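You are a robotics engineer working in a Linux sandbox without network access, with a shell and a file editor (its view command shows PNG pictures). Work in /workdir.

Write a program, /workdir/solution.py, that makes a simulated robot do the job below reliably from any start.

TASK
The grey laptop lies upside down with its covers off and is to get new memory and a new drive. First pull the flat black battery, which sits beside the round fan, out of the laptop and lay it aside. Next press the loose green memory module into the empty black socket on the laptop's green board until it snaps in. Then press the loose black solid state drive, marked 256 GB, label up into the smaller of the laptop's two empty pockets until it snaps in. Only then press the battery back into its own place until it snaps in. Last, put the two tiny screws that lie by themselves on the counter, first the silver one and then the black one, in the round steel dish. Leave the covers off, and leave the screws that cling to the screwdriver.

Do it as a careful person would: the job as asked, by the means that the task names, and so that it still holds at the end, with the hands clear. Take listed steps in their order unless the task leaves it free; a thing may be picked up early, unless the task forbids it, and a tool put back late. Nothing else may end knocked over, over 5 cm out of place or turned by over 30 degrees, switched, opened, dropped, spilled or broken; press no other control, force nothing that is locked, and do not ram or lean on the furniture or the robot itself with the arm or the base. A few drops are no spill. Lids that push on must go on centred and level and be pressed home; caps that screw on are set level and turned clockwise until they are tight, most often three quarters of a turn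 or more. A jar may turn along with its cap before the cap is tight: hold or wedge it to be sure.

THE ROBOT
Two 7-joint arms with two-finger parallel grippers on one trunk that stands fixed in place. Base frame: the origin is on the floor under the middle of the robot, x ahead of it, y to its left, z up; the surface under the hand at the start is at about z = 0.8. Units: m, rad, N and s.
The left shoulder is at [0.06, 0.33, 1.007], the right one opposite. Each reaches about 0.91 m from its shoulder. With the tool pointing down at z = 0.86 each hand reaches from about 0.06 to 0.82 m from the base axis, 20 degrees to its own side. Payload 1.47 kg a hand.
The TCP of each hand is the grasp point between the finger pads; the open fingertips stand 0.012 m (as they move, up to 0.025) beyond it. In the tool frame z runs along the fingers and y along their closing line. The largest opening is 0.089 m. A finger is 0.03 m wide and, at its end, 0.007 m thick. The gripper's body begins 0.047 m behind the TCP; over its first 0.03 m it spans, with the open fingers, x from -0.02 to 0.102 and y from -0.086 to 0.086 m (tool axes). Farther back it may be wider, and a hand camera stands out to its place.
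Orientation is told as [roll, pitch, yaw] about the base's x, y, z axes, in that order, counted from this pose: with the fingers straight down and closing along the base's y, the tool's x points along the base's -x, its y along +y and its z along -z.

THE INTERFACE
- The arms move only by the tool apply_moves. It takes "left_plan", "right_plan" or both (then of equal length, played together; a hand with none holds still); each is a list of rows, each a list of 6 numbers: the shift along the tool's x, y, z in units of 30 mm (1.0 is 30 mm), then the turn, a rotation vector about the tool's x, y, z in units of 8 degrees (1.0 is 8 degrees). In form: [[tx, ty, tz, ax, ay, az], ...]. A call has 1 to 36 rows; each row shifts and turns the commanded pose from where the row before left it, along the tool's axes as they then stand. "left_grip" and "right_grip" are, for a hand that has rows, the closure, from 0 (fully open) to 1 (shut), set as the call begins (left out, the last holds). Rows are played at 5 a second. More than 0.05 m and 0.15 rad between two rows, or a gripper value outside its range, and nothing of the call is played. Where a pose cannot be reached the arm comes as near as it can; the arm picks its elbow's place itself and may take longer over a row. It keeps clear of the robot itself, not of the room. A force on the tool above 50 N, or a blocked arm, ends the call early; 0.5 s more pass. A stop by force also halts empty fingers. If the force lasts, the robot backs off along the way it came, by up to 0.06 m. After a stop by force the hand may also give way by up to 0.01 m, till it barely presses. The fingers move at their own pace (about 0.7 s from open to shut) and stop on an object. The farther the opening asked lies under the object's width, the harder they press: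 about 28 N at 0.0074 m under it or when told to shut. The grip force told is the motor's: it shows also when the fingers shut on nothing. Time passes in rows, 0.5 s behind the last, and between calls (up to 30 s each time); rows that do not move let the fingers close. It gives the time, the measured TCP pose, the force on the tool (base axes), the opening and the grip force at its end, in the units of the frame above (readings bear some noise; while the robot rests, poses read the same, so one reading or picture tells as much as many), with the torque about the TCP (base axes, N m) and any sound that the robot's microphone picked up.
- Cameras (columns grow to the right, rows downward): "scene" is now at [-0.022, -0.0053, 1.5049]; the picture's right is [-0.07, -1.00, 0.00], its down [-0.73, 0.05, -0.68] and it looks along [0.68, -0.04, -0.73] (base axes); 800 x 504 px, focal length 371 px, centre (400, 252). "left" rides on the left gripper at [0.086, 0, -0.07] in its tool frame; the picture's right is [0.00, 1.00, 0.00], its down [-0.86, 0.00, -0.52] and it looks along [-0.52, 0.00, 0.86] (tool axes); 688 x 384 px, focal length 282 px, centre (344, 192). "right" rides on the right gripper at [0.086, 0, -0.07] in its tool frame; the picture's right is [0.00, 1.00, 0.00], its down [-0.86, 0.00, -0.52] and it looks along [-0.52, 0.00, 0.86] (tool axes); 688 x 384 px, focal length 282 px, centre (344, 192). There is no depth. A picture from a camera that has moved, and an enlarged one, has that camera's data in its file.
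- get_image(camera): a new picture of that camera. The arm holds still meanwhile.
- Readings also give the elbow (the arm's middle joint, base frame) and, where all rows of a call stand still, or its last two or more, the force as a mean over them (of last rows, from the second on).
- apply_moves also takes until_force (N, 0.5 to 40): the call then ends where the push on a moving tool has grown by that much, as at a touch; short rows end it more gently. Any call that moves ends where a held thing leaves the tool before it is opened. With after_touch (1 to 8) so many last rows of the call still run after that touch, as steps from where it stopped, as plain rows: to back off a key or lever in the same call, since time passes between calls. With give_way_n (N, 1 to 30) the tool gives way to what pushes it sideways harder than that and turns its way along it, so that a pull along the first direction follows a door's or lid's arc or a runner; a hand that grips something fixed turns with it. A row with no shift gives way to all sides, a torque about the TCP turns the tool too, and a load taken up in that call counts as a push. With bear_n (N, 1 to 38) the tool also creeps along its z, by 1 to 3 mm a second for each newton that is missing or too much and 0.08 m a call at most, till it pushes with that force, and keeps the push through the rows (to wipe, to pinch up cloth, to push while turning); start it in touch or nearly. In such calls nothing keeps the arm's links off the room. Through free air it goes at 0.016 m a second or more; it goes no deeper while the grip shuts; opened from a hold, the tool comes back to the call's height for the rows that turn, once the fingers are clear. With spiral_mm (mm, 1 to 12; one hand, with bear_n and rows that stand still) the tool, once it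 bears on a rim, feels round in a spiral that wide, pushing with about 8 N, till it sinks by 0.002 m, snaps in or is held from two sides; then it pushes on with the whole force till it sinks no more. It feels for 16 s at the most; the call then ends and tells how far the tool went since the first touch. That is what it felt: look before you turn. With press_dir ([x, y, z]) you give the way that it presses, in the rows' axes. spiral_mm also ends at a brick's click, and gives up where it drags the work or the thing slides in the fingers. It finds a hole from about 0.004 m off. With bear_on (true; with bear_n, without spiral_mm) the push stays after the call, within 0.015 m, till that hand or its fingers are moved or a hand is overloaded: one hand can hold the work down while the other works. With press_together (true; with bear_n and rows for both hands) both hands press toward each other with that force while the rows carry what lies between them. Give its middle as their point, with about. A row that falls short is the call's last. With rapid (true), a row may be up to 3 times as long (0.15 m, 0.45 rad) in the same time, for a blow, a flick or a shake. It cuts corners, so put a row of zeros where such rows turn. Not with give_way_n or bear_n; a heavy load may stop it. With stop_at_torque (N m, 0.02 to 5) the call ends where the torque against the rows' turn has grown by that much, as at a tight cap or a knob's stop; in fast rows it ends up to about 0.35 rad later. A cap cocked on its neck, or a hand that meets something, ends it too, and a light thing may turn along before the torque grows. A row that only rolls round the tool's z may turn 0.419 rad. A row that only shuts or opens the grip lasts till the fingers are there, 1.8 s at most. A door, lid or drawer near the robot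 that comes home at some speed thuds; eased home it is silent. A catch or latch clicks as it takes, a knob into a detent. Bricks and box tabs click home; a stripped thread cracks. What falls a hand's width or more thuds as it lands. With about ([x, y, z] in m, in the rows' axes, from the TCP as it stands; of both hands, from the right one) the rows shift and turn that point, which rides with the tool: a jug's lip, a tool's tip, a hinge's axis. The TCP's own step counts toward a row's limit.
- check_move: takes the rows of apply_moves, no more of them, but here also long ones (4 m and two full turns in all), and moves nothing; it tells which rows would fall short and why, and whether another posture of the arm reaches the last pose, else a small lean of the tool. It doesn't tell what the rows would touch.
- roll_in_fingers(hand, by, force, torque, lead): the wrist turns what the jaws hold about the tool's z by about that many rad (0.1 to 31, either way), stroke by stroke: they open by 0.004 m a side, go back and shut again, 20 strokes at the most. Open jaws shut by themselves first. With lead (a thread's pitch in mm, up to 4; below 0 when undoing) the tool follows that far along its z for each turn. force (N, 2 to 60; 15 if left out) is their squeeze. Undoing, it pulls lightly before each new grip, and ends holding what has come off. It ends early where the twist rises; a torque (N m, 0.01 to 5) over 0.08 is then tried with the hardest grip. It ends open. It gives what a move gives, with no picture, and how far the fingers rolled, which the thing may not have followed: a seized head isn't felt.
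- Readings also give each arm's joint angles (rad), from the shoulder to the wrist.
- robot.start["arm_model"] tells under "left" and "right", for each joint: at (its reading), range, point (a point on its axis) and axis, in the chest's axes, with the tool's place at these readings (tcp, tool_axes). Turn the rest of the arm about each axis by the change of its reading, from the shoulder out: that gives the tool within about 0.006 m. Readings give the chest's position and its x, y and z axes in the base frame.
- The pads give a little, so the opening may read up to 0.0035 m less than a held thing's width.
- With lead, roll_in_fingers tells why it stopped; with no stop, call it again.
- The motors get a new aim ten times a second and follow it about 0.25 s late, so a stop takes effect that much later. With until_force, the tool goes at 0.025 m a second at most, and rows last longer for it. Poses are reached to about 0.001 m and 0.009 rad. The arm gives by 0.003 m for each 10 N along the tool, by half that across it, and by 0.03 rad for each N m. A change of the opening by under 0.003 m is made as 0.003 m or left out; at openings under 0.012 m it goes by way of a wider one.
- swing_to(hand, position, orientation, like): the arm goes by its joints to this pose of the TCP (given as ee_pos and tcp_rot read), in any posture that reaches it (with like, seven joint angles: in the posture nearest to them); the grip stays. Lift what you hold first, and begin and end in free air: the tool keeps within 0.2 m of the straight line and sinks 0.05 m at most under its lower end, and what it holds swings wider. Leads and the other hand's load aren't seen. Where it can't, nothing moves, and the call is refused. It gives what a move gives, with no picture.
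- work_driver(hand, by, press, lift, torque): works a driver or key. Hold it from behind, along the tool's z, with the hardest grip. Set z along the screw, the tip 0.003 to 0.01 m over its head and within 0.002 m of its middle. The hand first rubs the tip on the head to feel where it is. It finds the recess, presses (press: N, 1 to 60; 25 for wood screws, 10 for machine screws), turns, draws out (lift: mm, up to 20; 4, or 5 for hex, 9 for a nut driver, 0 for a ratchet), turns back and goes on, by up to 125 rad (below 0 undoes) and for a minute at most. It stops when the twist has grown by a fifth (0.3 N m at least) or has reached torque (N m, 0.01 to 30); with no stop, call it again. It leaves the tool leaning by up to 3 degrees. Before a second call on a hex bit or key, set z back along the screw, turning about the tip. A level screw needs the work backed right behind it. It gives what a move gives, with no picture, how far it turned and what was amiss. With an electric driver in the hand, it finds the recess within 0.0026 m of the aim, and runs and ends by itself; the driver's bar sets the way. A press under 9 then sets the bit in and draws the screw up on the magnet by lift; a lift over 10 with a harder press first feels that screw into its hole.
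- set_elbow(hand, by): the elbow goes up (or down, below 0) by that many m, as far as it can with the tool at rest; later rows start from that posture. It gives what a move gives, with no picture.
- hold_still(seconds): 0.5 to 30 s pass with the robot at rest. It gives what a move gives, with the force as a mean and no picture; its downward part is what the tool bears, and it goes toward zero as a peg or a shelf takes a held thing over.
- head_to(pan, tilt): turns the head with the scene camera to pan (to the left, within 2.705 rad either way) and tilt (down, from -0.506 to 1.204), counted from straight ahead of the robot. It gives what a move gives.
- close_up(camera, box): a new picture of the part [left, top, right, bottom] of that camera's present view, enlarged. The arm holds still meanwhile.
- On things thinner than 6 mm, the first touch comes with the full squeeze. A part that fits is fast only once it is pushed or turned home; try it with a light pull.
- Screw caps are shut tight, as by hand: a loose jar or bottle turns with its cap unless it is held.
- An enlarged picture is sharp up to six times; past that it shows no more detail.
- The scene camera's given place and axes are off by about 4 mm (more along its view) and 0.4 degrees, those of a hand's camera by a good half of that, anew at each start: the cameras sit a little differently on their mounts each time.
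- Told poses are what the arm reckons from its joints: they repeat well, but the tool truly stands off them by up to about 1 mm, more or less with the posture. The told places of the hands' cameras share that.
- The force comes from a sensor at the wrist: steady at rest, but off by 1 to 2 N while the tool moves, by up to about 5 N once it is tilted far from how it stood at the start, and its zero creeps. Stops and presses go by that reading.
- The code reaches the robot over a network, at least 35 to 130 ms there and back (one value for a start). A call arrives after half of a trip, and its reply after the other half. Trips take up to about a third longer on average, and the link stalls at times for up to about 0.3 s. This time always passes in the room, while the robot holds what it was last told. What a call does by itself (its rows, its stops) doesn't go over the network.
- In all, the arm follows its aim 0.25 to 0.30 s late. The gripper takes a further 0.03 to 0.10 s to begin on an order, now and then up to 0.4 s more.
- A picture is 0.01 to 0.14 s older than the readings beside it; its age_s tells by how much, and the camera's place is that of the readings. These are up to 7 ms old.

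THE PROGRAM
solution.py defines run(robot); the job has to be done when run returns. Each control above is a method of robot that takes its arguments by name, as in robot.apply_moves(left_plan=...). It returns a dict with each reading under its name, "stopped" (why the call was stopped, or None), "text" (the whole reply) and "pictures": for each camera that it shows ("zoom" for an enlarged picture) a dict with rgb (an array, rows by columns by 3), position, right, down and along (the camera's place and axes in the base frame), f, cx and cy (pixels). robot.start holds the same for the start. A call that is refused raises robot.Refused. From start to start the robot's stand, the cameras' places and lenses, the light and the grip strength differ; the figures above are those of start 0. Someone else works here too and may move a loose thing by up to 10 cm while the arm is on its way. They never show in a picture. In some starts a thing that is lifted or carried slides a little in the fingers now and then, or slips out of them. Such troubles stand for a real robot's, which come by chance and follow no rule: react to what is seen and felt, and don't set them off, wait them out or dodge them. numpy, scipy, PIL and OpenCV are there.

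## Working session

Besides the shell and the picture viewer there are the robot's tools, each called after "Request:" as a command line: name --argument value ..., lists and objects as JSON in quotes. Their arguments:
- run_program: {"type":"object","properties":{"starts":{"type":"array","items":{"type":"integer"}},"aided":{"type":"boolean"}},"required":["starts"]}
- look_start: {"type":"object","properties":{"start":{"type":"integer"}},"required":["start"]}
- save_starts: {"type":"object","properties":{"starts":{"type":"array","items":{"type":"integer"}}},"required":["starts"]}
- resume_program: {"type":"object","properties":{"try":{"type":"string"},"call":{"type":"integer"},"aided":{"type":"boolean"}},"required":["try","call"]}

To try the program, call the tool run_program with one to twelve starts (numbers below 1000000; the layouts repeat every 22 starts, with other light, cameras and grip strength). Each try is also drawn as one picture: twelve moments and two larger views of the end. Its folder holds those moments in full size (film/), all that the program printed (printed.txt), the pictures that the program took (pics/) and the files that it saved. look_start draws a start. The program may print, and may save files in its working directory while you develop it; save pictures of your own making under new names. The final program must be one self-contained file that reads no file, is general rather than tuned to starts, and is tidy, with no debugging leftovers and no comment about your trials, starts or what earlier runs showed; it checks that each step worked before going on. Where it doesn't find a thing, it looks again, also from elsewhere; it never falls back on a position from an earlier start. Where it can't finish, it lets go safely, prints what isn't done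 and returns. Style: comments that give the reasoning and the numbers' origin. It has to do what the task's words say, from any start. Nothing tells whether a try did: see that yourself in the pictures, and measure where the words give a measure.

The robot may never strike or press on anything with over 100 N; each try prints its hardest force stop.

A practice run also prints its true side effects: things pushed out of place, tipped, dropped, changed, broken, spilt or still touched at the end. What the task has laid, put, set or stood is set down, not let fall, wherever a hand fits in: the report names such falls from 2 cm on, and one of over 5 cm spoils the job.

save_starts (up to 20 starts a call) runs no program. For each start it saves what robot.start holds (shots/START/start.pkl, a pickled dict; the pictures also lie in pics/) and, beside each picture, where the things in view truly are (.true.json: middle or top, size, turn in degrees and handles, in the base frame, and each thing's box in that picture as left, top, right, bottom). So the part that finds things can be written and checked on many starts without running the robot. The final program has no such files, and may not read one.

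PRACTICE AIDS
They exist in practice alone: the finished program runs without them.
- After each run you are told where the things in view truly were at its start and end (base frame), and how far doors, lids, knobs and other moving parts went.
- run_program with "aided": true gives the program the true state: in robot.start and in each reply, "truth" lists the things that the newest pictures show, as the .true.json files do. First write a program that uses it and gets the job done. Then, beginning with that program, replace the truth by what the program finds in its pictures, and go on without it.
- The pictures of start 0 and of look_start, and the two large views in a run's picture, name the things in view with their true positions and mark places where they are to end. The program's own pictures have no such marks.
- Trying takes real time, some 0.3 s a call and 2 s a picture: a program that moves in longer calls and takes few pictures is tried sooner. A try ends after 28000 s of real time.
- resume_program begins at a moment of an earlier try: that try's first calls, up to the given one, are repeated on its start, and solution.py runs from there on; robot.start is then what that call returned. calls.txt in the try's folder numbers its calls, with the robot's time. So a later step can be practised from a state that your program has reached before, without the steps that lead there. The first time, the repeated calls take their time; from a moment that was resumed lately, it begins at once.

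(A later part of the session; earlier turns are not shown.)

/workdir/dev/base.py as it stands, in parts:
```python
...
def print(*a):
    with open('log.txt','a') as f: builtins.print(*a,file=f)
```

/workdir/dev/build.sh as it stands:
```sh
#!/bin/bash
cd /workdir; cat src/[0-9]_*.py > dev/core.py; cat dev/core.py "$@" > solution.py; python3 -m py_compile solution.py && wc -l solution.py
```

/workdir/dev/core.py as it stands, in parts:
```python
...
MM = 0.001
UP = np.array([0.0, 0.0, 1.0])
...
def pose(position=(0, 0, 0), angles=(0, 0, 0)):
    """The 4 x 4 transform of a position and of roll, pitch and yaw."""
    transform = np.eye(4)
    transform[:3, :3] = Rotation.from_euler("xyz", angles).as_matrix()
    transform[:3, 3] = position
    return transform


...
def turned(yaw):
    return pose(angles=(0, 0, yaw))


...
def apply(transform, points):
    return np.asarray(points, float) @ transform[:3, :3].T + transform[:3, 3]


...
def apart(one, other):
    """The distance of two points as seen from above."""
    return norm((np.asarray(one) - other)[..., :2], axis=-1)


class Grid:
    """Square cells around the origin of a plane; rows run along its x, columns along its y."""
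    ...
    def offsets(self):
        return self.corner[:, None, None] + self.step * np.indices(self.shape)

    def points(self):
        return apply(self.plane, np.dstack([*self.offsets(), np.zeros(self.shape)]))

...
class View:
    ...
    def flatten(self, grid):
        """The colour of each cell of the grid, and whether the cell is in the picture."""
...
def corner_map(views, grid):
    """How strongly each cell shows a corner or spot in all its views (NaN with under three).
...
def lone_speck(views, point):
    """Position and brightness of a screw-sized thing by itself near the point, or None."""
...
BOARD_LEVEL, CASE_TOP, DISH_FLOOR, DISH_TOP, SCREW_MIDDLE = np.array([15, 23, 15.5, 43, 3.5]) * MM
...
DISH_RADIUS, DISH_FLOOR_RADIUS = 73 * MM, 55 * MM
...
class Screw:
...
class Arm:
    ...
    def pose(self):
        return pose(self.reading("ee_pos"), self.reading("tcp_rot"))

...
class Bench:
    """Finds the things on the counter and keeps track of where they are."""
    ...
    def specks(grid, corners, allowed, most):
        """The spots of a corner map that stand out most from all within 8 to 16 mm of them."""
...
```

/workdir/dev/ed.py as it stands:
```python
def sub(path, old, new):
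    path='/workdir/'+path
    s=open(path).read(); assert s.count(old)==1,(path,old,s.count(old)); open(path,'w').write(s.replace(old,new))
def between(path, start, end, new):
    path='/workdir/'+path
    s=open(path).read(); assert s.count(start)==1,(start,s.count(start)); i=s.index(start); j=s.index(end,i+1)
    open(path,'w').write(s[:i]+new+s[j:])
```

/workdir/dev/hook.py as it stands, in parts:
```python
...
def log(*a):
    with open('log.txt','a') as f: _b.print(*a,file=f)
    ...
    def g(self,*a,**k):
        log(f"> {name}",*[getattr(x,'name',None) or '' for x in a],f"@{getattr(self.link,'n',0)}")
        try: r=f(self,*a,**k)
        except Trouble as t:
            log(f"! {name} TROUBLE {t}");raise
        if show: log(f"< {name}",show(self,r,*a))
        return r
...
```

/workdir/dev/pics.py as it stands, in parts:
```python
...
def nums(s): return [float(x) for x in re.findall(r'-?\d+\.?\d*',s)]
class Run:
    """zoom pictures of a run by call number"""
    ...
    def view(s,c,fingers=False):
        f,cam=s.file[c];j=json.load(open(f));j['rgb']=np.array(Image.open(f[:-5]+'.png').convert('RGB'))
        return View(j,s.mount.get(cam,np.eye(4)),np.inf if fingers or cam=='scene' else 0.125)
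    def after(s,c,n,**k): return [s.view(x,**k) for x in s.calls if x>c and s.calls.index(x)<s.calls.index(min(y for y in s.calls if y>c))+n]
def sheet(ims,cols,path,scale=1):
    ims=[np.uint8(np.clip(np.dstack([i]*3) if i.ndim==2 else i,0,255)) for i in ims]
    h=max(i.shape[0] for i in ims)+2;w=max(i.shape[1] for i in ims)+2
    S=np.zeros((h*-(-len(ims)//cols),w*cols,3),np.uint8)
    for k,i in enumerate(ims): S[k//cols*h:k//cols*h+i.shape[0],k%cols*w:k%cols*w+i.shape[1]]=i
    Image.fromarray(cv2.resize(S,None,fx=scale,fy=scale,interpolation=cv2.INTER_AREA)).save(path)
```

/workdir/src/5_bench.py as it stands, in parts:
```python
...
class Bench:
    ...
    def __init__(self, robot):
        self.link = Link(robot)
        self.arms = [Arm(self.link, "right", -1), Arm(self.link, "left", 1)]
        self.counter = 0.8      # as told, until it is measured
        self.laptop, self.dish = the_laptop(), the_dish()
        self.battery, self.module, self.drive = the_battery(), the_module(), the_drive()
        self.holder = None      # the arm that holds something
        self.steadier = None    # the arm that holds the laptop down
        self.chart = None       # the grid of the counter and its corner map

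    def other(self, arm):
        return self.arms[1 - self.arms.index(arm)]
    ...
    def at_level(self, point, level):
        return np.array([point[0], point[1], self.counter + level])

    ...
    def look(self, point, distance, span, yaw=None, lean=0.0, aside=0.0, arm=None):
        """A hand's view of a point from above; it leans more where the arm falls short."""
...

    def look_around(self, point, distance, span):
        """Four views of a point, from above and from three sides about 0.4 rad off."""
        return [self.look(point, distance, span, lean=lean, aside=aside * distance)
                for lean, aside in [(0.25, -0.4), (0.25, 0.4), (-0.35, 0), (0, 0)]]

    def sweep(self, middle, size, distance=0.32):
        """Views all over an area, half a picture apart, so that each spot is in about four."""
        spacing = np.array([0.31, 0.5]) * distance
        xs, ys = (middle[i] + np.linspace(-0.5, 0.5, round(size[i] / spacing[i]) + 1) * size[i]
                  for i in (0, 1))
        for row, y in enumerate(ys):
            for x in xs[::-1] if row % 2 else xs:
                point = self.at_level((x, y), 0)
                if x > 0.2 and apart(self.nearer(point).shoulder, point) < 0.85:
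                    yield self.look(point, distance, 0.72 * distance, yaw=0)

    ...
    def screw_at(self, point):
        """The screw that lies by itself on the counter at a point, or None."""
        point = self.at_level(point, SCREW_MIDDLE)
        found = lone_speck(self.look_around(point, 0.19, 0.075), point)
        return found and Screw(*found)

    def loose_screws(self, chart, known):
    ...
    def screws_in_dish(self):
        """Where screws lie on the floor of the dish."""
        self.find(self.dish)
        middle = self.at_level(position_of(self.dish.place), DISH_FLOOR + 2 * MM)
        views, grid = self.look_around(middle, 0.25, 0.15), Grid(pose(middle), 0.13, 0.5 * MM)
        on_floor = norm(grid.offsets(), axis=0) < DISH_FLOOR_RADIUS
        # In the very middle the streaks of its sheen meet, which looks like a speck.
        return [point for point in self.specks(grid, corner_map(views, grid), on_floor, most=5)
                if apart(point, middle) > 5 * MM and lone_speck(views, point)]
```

```bash
cd /workdir; cp -r src backup/src_v3; python3 - <<'EOF'
import sys;sys.path.insert(0,'dev')
from pics import *
ims=[]
for d in sorted(glob.glob('runs/022_*')):
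    r=Run(d[5:]);v=r.view(r.calls[-1])
    t=[nums(l)[:3] for l in r.L if l.startswith('T steel')][-1]
    ims.append(v.flatten(Grid(pose((t[0]*MM,t[1]*MM,.817)),.11,.35*MM))[0][::-1,::-1])
sheet(ims,4,'/tmp/m.png')
EOF
```

```text
(no output)
```

View /tmp/m.png

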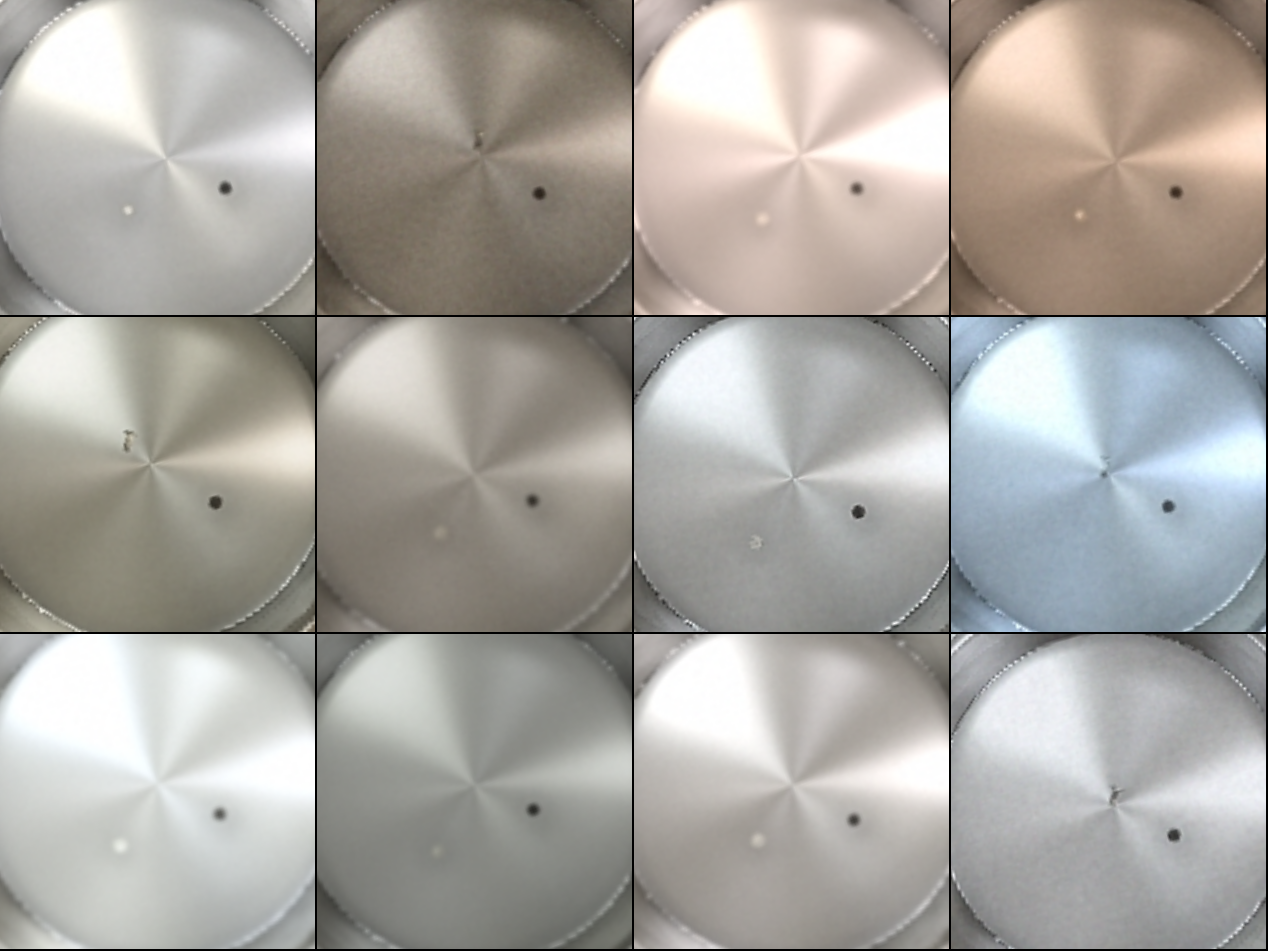

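```bash
cd /workdir && cat > dev/t_dish.py <<'EOF'
import sys;sys.path.insert(0,'dev')
from pics import *
for d in sys.argv[1:]:
    try: r=Run(d[5:])
    except AssertionError as e: print(d,e);continue
    for i,l in enumerate(r.L):
        if l.startswith('< screws_in_dish'):
            j=max(k for k in range(i) if r.L[k].startswith('< find dish'));p=np.array(nums(r.L[j])[:3])*MM
            cs=[int(m[1]) for x in r.L[j:i] for m in [re.match(r"  #(\d+) close_up",x)] if m]
            views=[r.view(c) for c in cs];mid=p+(DISH_FLOOR+2*MM-DISH_TOP)*UP;g=Grid(pose(mid),.13,.5*MM)
            c=corner_map(views,g);rad=norm(g.offsets(),axis=0)
            out=[(np.round((q-mid)[:2]*1e3).tolist(),round(float(np.nanmax(c[apart(g.points(),q)<2*MM])),1),bool(lone_speck(views,q))) for q in Bench.specks(g,c,rad<DISH_FLOOR_RADIUS,5)]
            print(d[5:],'hub %.1f'%c[rad<5*MM].max(),out)
EOF
python3 dev/t_dish.py runs/011_* runs/012_* runs/018_start11[2459] | cut -c1-170
```

```text
011_start104 hub 8.3 [([1.0, -1.0], 8.3, False), ([48.0, 22.0], 3.9, False)]
011_start104 hub 8.7 [([-22.0, 11.0], 10.2, True), ([0.0, -1.0], 8.5, True)]
011_start104 hub 8.4 [([-21.0, -13.0], 22.6, True), ([-22.0, 11.0], 10.0, True), ([-1.0, -2.0], 8.3, True)]
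012_start105 hub 9.0 [([0.0, -1.0], 9.0, True)]
012_start105 hub 8.7 [([0.0, -1.0], 8.7, True), ([-20.0, 12.0], 6.7, True)]
012_start105 hub 9.1 [([-11.0, -23.0], 23.0, True), ([-21.0, 10.0], 6.6, True), ([0.0, -1.0], 9.1, True)]
012_start106 hub 11.9 [([-1.0, -1.0], 11.9, True)]
012_start106 hub 11.5 [([-15.0, 15.0], 14.1, True), ([0.0, -3.0], 11.5, True)]
012_start106 hub 11.9 [([-22.0, -13.0], 20.7, True), ([0.0, -3.0], 11.9, True), ([-15.0, 14.0], 12.2, True)]
012_start108 hub 9.0 [([-1.0, -1.0], 9.0, True)]
012_start108 hub 8.2 [([-21.0, 11.0], 9.4, True), ([-1.0, -1.0], 8.2, True)]
012_start108 hub 8.9 [([-12.0, -21.0], 25.9, True), ([-20.0, 13.0], 9.7, True), ([-1.0, 1.0], 8.9, True)]
012_start109 hub 9.2 [([1.0, -2.0], 9.2, True)]
012_start109 hub 8.4 [([-20.0, 14.0], 7.8, True), ([0.0, -1.0], 8.4, False)]
012_start109 hub 7.6 [([2.0, -21.0], 26.5, True), ([-21.0, 14.0], 8.2, True), ([0.0, 3.0], 7.2, False)]
012_start110 hub 7.7 [([-1.0, -2.0], 7.3, True)]
012_start110 hub 7.8 [([-22.0, 12.0], 9.8, True), ([-1.0, -1.0], 7.8, True)]
012_start110 hub 8.0 [([-22.0, 12.0], 10.8, True), ([-1.0, -1.0], 8.0, True)]
012_start110 hub 8.0 [([-14.0, 11.0], 29.2, True)]
012_start110 hub 8.8 [([-12.0, 12.0], 32.0, True)]
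018_start112 hub 9.7 [([-0.0, -1.0], 9.7, True)]
018_start112 hub 10.9 [([-0.0, 0.0], 10.9, True)]
018_start112 hub 11.1 [([-1.0, -1.0], 11.1, True)]
018_start112 hub 10.1 [([0.0, 0.0], 10.1, True)]
018_start112 hub 12.0 [([-0.0, -2.0], 12.0, True)]
018_start112 hub 12.0 [([-1.0, -2.0], 12.0, True)]
018_start112 hub 10.7 [([-0.0, -1.0], 10.7, True)]
018_start115 hub 7.5 [([-2.0, -1.0], 7.5, False)]
018_start115 hub 6.7 [([-1.0, -1.0], 6.7, False)]
018_start115 hub 7.9 [([0.0, -1.0], 7.9, False)]
018_start115 hub 7.7 [([0.0, -1.0], 7.7, False)]
018_start115 hub 7.6 [([-0.0, -1.0], 7.6, False)]
018_start115 hub 7.5 [([1.0, -1.0], 7.5, False)]
018_start115 hub 7.7 [([-0.0, 0.0], 7.7, False)]
018_start115 hub 6.9 [([-1.0, -1.0], 6.9, False)]
018_start115 hub 7.5 [([-0.0, -1.0], 7.5, False)]
018_start115 hub 7.7 [([-1.0, -1.0], 7.6, False)]
018_start119 hub 10.7 [([-0.0, -1.0], 10.7, False)]
018_start119 hub 10.7 [([0.0, -1.0], 10.7, False)]
018_start119 hub 11.3 [([-22.0, 12.0], 10.8, True), ([0.0, -1.0], 11.3, False)]
```

```bash
cd /workdir && cat > dev/t_speck.py <<'EOF'
import sys,pickle;sys.path.insert(0,'dev')
from pics import *
cases=[]
for d in sorted(glob.glob('runs/018_*')):
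    r=Run(d[5:]);T=[np.array(nums(l.split('{')[0])[:3])*MM for l in r.L if l.startswith('T laptop screw')]
    for i,l in enumerate(r.L):
        if l.startswith('< screw_at'):
            j=max(k for k in range(i) if r.L[k].startswith('> screw_at'));p=np.array(nums(l)[:3])*MM
            z=[nums(x)[-4] for x in r.L if x.startswith('< calibrate')][-1]*MM-BOARD_LEVEL;p[2]=z+SCREW_MIDDLE
            cs=[int(m[1]) for x in r.L[j:i] for m in [re.match(r"  #(\d+) close_up",x)] if m]
            f=r.file[cs[-1]][0]
            near=min([apart(p,t) for t in T if .79<t[2]<.81],default=1)
            cases.append((d[5:],cs,p,near,'None' not in l))
pickle.dump(cases,open('dev/speck_cases.pkl','wb'))
print(len(cases),'accepted',sum(c[4] for c in cases),'accepted far',[(c[0],c[2]) for c in cases if c[4] and c[3]>.006])
ims=[];seen=[]
for d,cs,p,near,ok in cases:
    if not ok and near<.006 and not any(d==e and apart(p,q)<.003 for e,q in seen):
        r=Run(d);vs=[r.view(c) for c in cs];ps=[v.flatten(Grid(pose(p),.044,.4*MM))[0] for v in vs]
        print(d,cs[0],np.round(p*1e3));ims+=ps
sheet(ims,12,'/tmp/m.png',1.2)
EOF
python3 dev/t_speck.py
```

```text
295 accepted 77 accepted far []
018_start112 631 [672. 125. 804.]
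018_start112 679 [660. 140. 804.]
018_start112 785 [660. 139. 804.]
018_start112 883 [672. 125. 804.]
018_start112 931 [660. 139. 804.]
018_start112 1037 [661. 141. 804.]
018_start112 1135 [672. 125. 804.]
018_start112 1171 [660. 141. 804.]
018_start112 1325 [661. 137. 804.]
018_start119 680 [ 574. -243.  805.]
018_start119 785 [ 616. -253.  805.]
018_start119 833 [ 607. -234.  805.]
018_start119 1049 [ 606. -232.  805.]
018_start119 1087 [ 616. -253.  805.]
018_start119 1134 [ 607. -234.  805.]
018_start119 1350 [ 606. -232.  805.]
018_start119 1374 [ 616. -253.  805.]
018_start119 1446 [ 607. -232.  805.]
018_start119 1686 [ 616. -253.  805.]
018_start119 1770 [ 606. -234.  805.]
018_start120 629 [483. 228. 804.]
018_start120 711 [492. 256. 804.]
018_start122 574 [647.  61. 804.]
018_start122 716 [646.  60. 804.]
018_start122 873 [646.  60. 804.]
018_start122 1020 [646.  61. 804.]
018_start122 1144 [646.  62. 804.]
018_start122 1291 [646.  60. 804.]
018_start122 1414 [646.  62. 804.]
018_start122 1587 [645.  61. 804.]
018_start122 1711 [647.  61. 804.]
018_start122 1868 [646.  61. 804.]
018_start122 1990 [646.  62. 804.]
018_start122 2172 [645.  61. 804.]
018_start122 2273 [647.  62. 804.]
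018_start122 2562 [646.  61. 804.]
018_start122 2756 [645.  62. 804.]
018_start122 2864 [646.  60. 804.]
018_start122 2996 [646.  62. 804.]
```

View /tmp/m.png

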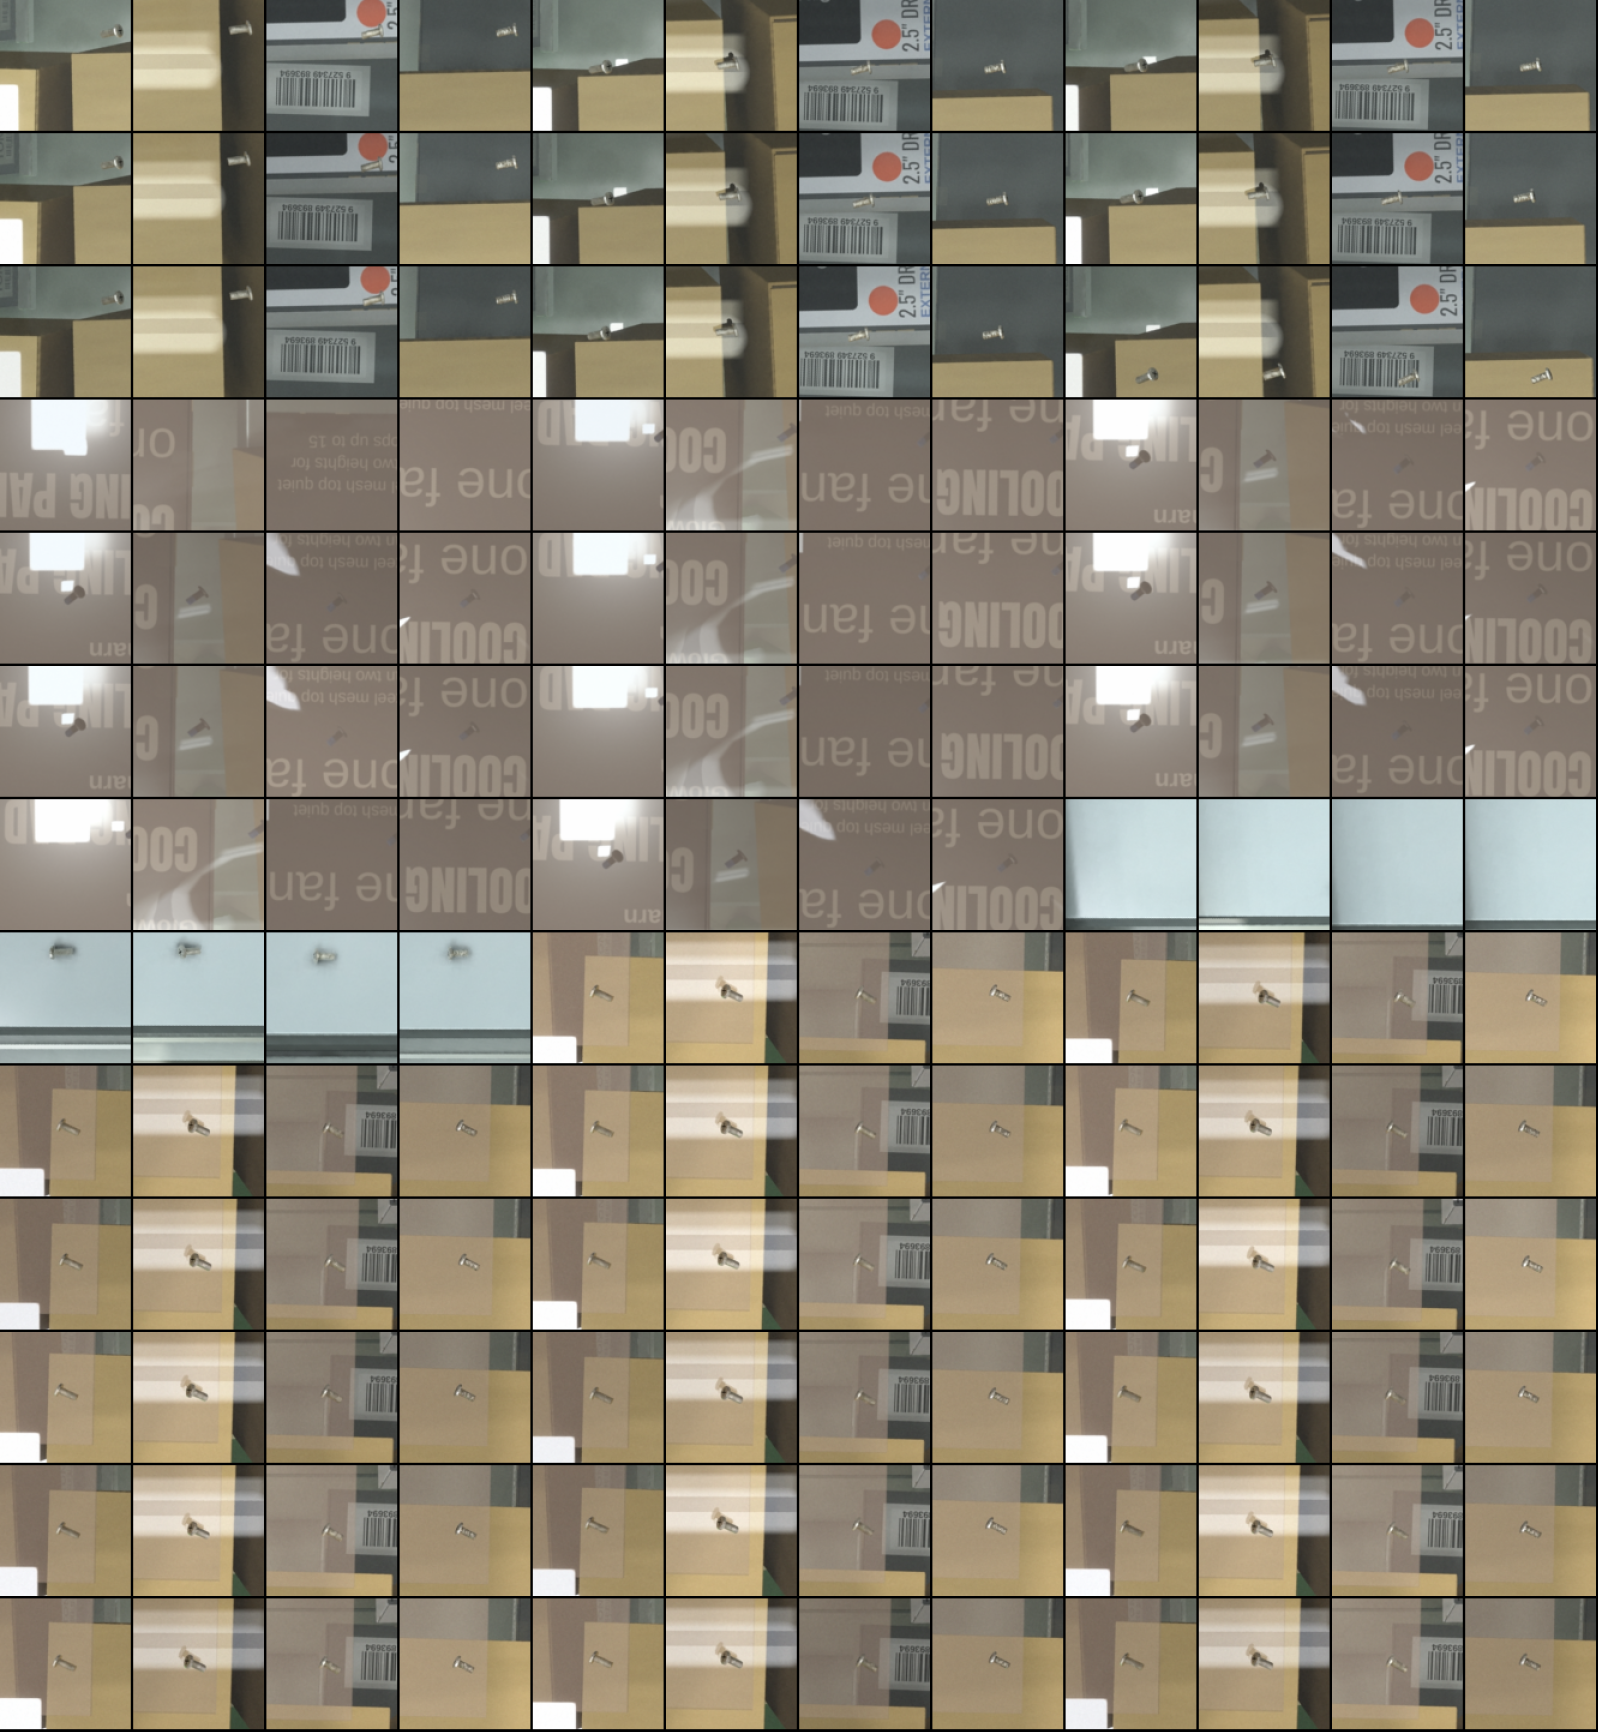

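```bash
cd /workdir && python3 - <<'EOF'
import sys;sys.path.insert(0,'dev')
from ed import *
between('src/5_bench.py','    def look_around(','    def sweep(','''    def look_around(self, point, distance, span, turn=0.0):
        """Four views of a point, from above and from three sides about 0.4 rad off."""
        sides = apply(turned(turn), [(0.25, -0.4, 0), (0.25, 0.4, 0), (-0.35, 0, 0), (0, 0, 0)])
        return [self.look(point, distance, span, lean=lean, aside=aside * distance) for lean, aside, _ in sides]

''')
sub('src/5_bench.py','''        point = self.at_level(point, SCREW_MIDDLE)
        found = lone_speck(self.look_around(point, 0.19, 0.075), point)
        return found and Screw(*found)
''','''        point, views = self.at_level(point, SCREW_MIDDLE), []
        # Edges under the glass may meet beside it in four views, but hardly in eight.
        for turn in (0, 0.8):
            views += self.look_around(point, 0.19, 0.075, turn)
            found = lone_speck(views, point)
            if found:
                return Screw(*found)
        return None
''')
between('src/5_bench.py','        on_floor = norm(','                if apart(point, middle)','''        corners, radius = corner_map(views, grid), norm(grid.offsets(), axis=0)
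        # In the very middle the streaks of its sheen meet, which looks like a speck. That varies
        # by a quarter from look to look, so a screw there has to add more.
        hub = corners[radius < 5 * MM].max()
        self.sheen = min(self.sheen, hub)
        return [point for point in self.specks(grid, corners, radius < DISH_FLOOR_RADIUS, most=5)
''')
sub('src/5_bench.py','if apart(point, middle) > 5 * MM and lone','if (apart(point, middle) > 5 * MM or hub > 1.4 * self.sheen) and lone')
sub('src/5_bench.py','''        self.chart = None       # the grid of the counter and its corner map
''','''        self.chart = None       # the grid of the counter and its corner map
        self.sheen = np.inf     # what the middle of the empty dish shows on a corner map
''')
EOF
for s in 113 114; do echo == $s; awk '/^> fit_in memory/{f=1} /^> fit_in drive/{f=0} f' runs/018_start$s/log.txt | grep -E "^(! |< find mem|> take|> slide|> press)" | grep -v "fit_in TR" | tr -s ' ' | cut -c1-130; done
```

```text
== 113
< find memory module [ 442.2 -252.6 806.9] [ 0. 0. -8.9]
> take memory module @196
! inject memory module [ 29.6 -130.1 0. ] [0. 0. 1.4]
< find memory module [ 422.6 -170.8 819.4] [21.7 -1.9 8.8]
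> take memory module @224
! take TROUBLE the fingers miss the memory module
< find memory module [ 421.5 -168.2 819.9] [23.4 -0.5 5.8]
> take memory module @244
! take TROUBLE the fingers miss the memory module
< find memory module [ 422.5 -167.9 819.9] [23.1 -0.6 5.6]
> take memory module @302
! take TROUBLE the fingers miss the memory module
< find memory module [ 424.6 -165.7 820.7] [24. -1.3 7.1]
> take memory module @322
! take TROUBLE the fingers miss the memory module
< find memory module [ 425.6 -165.1 821. ] [24.3 -1. 6.3]
> take memory module @382
! take TROUBLE the fingers miss the memory module
< find memory module [ 425.2 -165.7 820.1] [23.9 -0.4 5.3]
> take memory module @401
! take TROUBLE the fingers miss the memory module
! find TROUBLE the memory module is nowhere to be seen
< find memory module [ 424.7 -159. 822.9] [27.4 2.8 -0.5]
> take memory module @528
! take TROUBLE the fingers miss the memory module
< find memory module [ 425.2 -159.4 822.7] [26.9 2.1 0.6]
> take memory module @584
> press_home right memory module @611
! press_home TROUBLE stopped in row 1 (right hand): the force on the tool passed its limit at 50 N (the readings are from after th
== 114
< find memory module [ 491.8 -252.4 807.2] [ 0. 0. -9.1]
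> take memory module @235
! take TROUBLE stopped in row 3 (right hand): the held thing left the tool; the commanded pose is now the measured one
< find memory module [ 489.6 -258.3 807. ] [ 0. 0. -2.9]
> take memory module @254
! inject memory module [ 26.6 -143.7 0. ] [0. 0. 4.9]
< find memory module [ 469.2 -183.9 807.4] [ 0. 0. -3.1]
> take memory module @278
! take TROUBLE the memory module does not come free
< find memory module [ 468.8 -184.4 807.3] [ 0. 0. -3.4]
> take memory module @307
! take TROUBLE the memory module does not come free
< find memory module [ 468.8 -184.3 807.2] [ 0. 0. -3.4]
> take memory module @337
! take TROUBLE the memory module does not come free
< find memory module [ 468.6 -185.1 807.2] [ 0. 0. -3.1]
> take memory module @369
! take TROUBLE the memory module does not come free
< find memory module [ 468.1 -184.9 807.2] [ 0. 0. -2.9]
> take memory module @401
! take TROUBLE the fingers miss the memory module
< find memory module [ 469.1 -184.8 807.1] [ 0. 0. -1.8]
> take memory module @420
! take TROUBLE the memory module does not come free
< find memory module [ 469.2 -185.4 807.2] [ 0. 0. -2.]
> take memory module @452
! take TROUBLE the memory module does not come free
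< find memory module [ 468.9 -185.7 807.3] [ 0. 0. -1.3]
> take memory module @479
! take TROUBLE the fingers miss the memory module
```

```bash
cd /workdir && cat > dev/calls.sh <<'EOF'
#!/bin/bash
# dev/calls.sh run from to
awk -v a="  #$2 " -v b="  #$3 " 'index($0,a)==1{f=1} index($0,b)==1{f=0} f' /workdir/runs/$1/log.txt | grep -vE "^(T |    fit|    rim)" | sed -E 's/q7 .*E \[[^]]*\]//; s/ t[0-9.]+ / /; s/U .*as much.*/TOUCH/; s/\{.camera.: (.[a-z]+.).*/\1/' | tr -s ' ' | cut -c1-150
EOF
chmod +x dev/calls.sh; dev/build.sh >/dev/null; dev/calls.sh 018_start113 225 242;  dev/calls.sh 018_start114 279 304
python3 - <<'EOF'
import sys;sys.path.insert(0,'dev')
from pics import *
ims=[]
for d,cs in (('018_start113',(222,225,245)),('018_start114',(276,279,402))):
    r=Run(d);ims+=[r.after(c,1,fingers=True)[0].rgb for c in cs]
sheet(ims,3,'/tmp/m.png',.8)
EOF
```

```text
 #225 r n13 [ 424.8 -190.7 888. ] [ 2.3 21.9 -80.2] F [0.1, 0.2, -0.1] w 38.8 
 #226 r n1 [ 423.4 -192.8 871.7] [ 1.7 21.5 -80.5] F [-0.2, 0.2, -0.1] w 38.8 
> glance right memory module @226
 #227 close_up 'right'
< glance memory module inhand [ -1.6 1.3 -56.7] [ 0.5 -0. 90. ] seat [ 30.3 -133.2 -1.7] [22. -1.6 4.2]
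 #228 r n4 [ 424. -179.9 843.1] [ 1.8 22. -80.5] F [-0.1, 0.1, -0.2] w 38.8 
 #229 r n1 [ 424. -179.9 843.3] [ 1.8 22. -80.5] F [-0.2, 0.1, -0.1] w 38.8 
 #230 r n1 [ 422.6 -179.7 842.3] [ 1.8 22. -80.5] F [0.0, -0.1, 0.0] w 38.8 
 #231 r n1 [ 423.9 -179.6 843.4] [ 1.8 22. -80.5] F [0.1, 0.0, -0.2] w 38.8 
 #232 r n7 [ 423.8 -177.8 840.2] [ 1.8 22. -80.5] F [-0.1, 0.2, -0.1] w 38.8 U 
 #233 r n1 [ 423.1 -178.7 839.1] [ 1.8 22. -80.5] F [-0.1, 0.1, 0.0] w 38.8 
 #234 r n1 [ 423. -178.7 840.3] [ 1.8 22. -80.5] F [-0.3, 0.1, 0.0] w 38.8 
 #235 r n1 [ 424. -177.9 839.1] [ 1.8 22. -80.5] F [0.1, 0.2, -0.1] w 38.8 
 #236 r n1 [ 423. -178.8 840.2] [ 1.8 22. -80.5] F [-0.2, 0.3, -0.4] w 38.8 
 #237 r n3 [ 423.3 -178.8 841.1] [ 1.4 22.2 -80.5] F [-1.2, -1.7, 2.7] w 22.4 
! take TROUBLE the fingers miss the memory module
! fit_in TROUBLE the fingers miss the memory module
> recover @237
 #238 r n3 [ 423. -178.8 840.1] [ 1.4 22.2 -80.5] F [0.2, 0.0, 0.1] w 31.1 
 #239 r n4 [ 423.3 -178.5 867.8] [ 1.4 22.2 -80.5] F [0.0, 0.2, -0.1] w 31.1 
> fit_in memory module @239
> find laptop @239
 #240 r n1 [ 422.9 -178.9 886.5] [ 1.5 22.2 -80.5] F [0.0, 0.2, 0.0] w 31.1 
 #241 r n13 [352.3 -50.8 924. ] [ 0.1 16.1 -175.5] F [0.0, 0.6, 0.7] w 31.1 
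 #279 r n11 [ 469.4 -183.1 887.6] [ -0.2 -0.3 -92.9] F [-0.1, 0.1, 0.0] w 39.2 
 #280 r n1 [ 468.3 -183.6 864. ] [ 0.3 0.2 -92.9] F [0.2, 0.4, 0.0] w 39.2 
> glance right memory module @280
 #281 close_up 'right'
< glance memory module inhand [ 0.3 0.6 -58.1] [-0.2 0.3 89.8] seat [ 25.8 -146.7 -15.6] [ 0. 0. -7.8]
 #282 r n4 [ 470.3 -183.4 831.4] [ 0. 0.1 -93.4] F [0.2, 0.2, 0.3] w 39.2 
 #283 r n1 [ 469.1 -184.4 831.5] [ 0.1 0.1 -93.3] F [0.5, 0.4, 0.1] w 39.2 
 #284 r n1 [ 469.1 -183.2 830.3] [ -0.5 0.1 -92.9] F [0.1, 0.4, 0.1] w 39.2 
 #285 r n1 [ 469.6 -183.6 831.8] [ 0.1 -0.4 -92.8] F [0.1, 0.5, 0.0] w 39.2 
 #286 r n16 [ 469.4 -183.6 826.7] [ 0. -0.4 -92.9] F [0.2, 0.2, 0.6] w 39.2 TOUCH
 #287 r n1 [ 469.3 -183.8 827.7] [ 0. 0.1 -93.3] F [0.1, 0.6, 0.0] w 39.2 
 #288 r n3 [ 469.2 -183.8 827.7] [ 0. 0.1 -93.3] F [0.2, 0.6, 0.1] w 30.0 
 #289 r n2 [ 468.9 -183.8 832.3] [ 0. 0.1 -93.4] F [0.5, 1.1, -2.0] w 30.0 
 #290 r n2 [ 468.5 -183.6 835.5] [ 0.1 -0.3 -93.4] F [0.4, 1.5, -6.8] w 30.0 
 #291 r n2 [ 468.7 -183.6 843.4] [ 0.3 -0.1 -93.4] F [0.7, 2.3, -7.0] w 30.0 
 #292 r n2 [ 469.2 -183.4 848.1] [ 0.4 -0.1 -93.4] F [0.7, 1.8, -7.0] w 30.0 
 #293 r n2 [ 468.9 -183.8 852.4] [ 0.3 0. -93.4] F [0.7, 3.3, -7.1] w 30.0 
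 #294 r n2 [ 469.1 -183.8 857.6] [ 0.4 0. -93.4] F [0.9, 3.4, -7.1] w 30.0 
 #295 r n2 [ 469.4 -183.9 862.5] [ 0.4 0. -93.4] F [0.9, 3.4, -7.2] w 30.0 
 #296 r n2 [ 469. -184.6 867.3] [ 0.3 -0.1 -93.5] F [0.2, 1.2, -6.8] w 30.0 
 #297 r n2 [ 469.4 -183.9 873.1] [ 0.4 0. -93.4] F [0.5, 2.6, -7.1] w 30.0 
 #298 r n16 [ 468.9 -184.5 829.8] [ 0.2 0.4 -93.3] F [0.3, 0.0, 0.1] w 30.0 
 #299 r n3 [ 468.9 -184.6 829.3] [ 0.2 0.4 -93.3] F [0.3, 0.6, 0.2] w 38.0 
 #300 r n4 [ 468.7 -183.9 857.8] [ 0.2 0.4 -93.3] F [0.4, 0.5, -0.2] w 38.0 
! take TROUBLE the memory module does not come free
! fit_in TROUBLE the memory module does not come free
> recover @300
 #301 r n3 [ 468.6 -183.8 857.7] [ 0.2 0.4 -93.3] F [0.4, 0.4, -0.3] w 47.2 
 #302 r n2 [ 468.5 -183.7 871.1] [ 0.2 0.4 -93.4] F [0.1, 0.5, -0.1] w 47.2 
> fit_in memory module @302
> find laptop @302
 #303 r n1 [ 469. -183.7 888.1] [ 0.3 0.4 -93.4] F [0.0, 0.4, -0.2] w 47.2 
```

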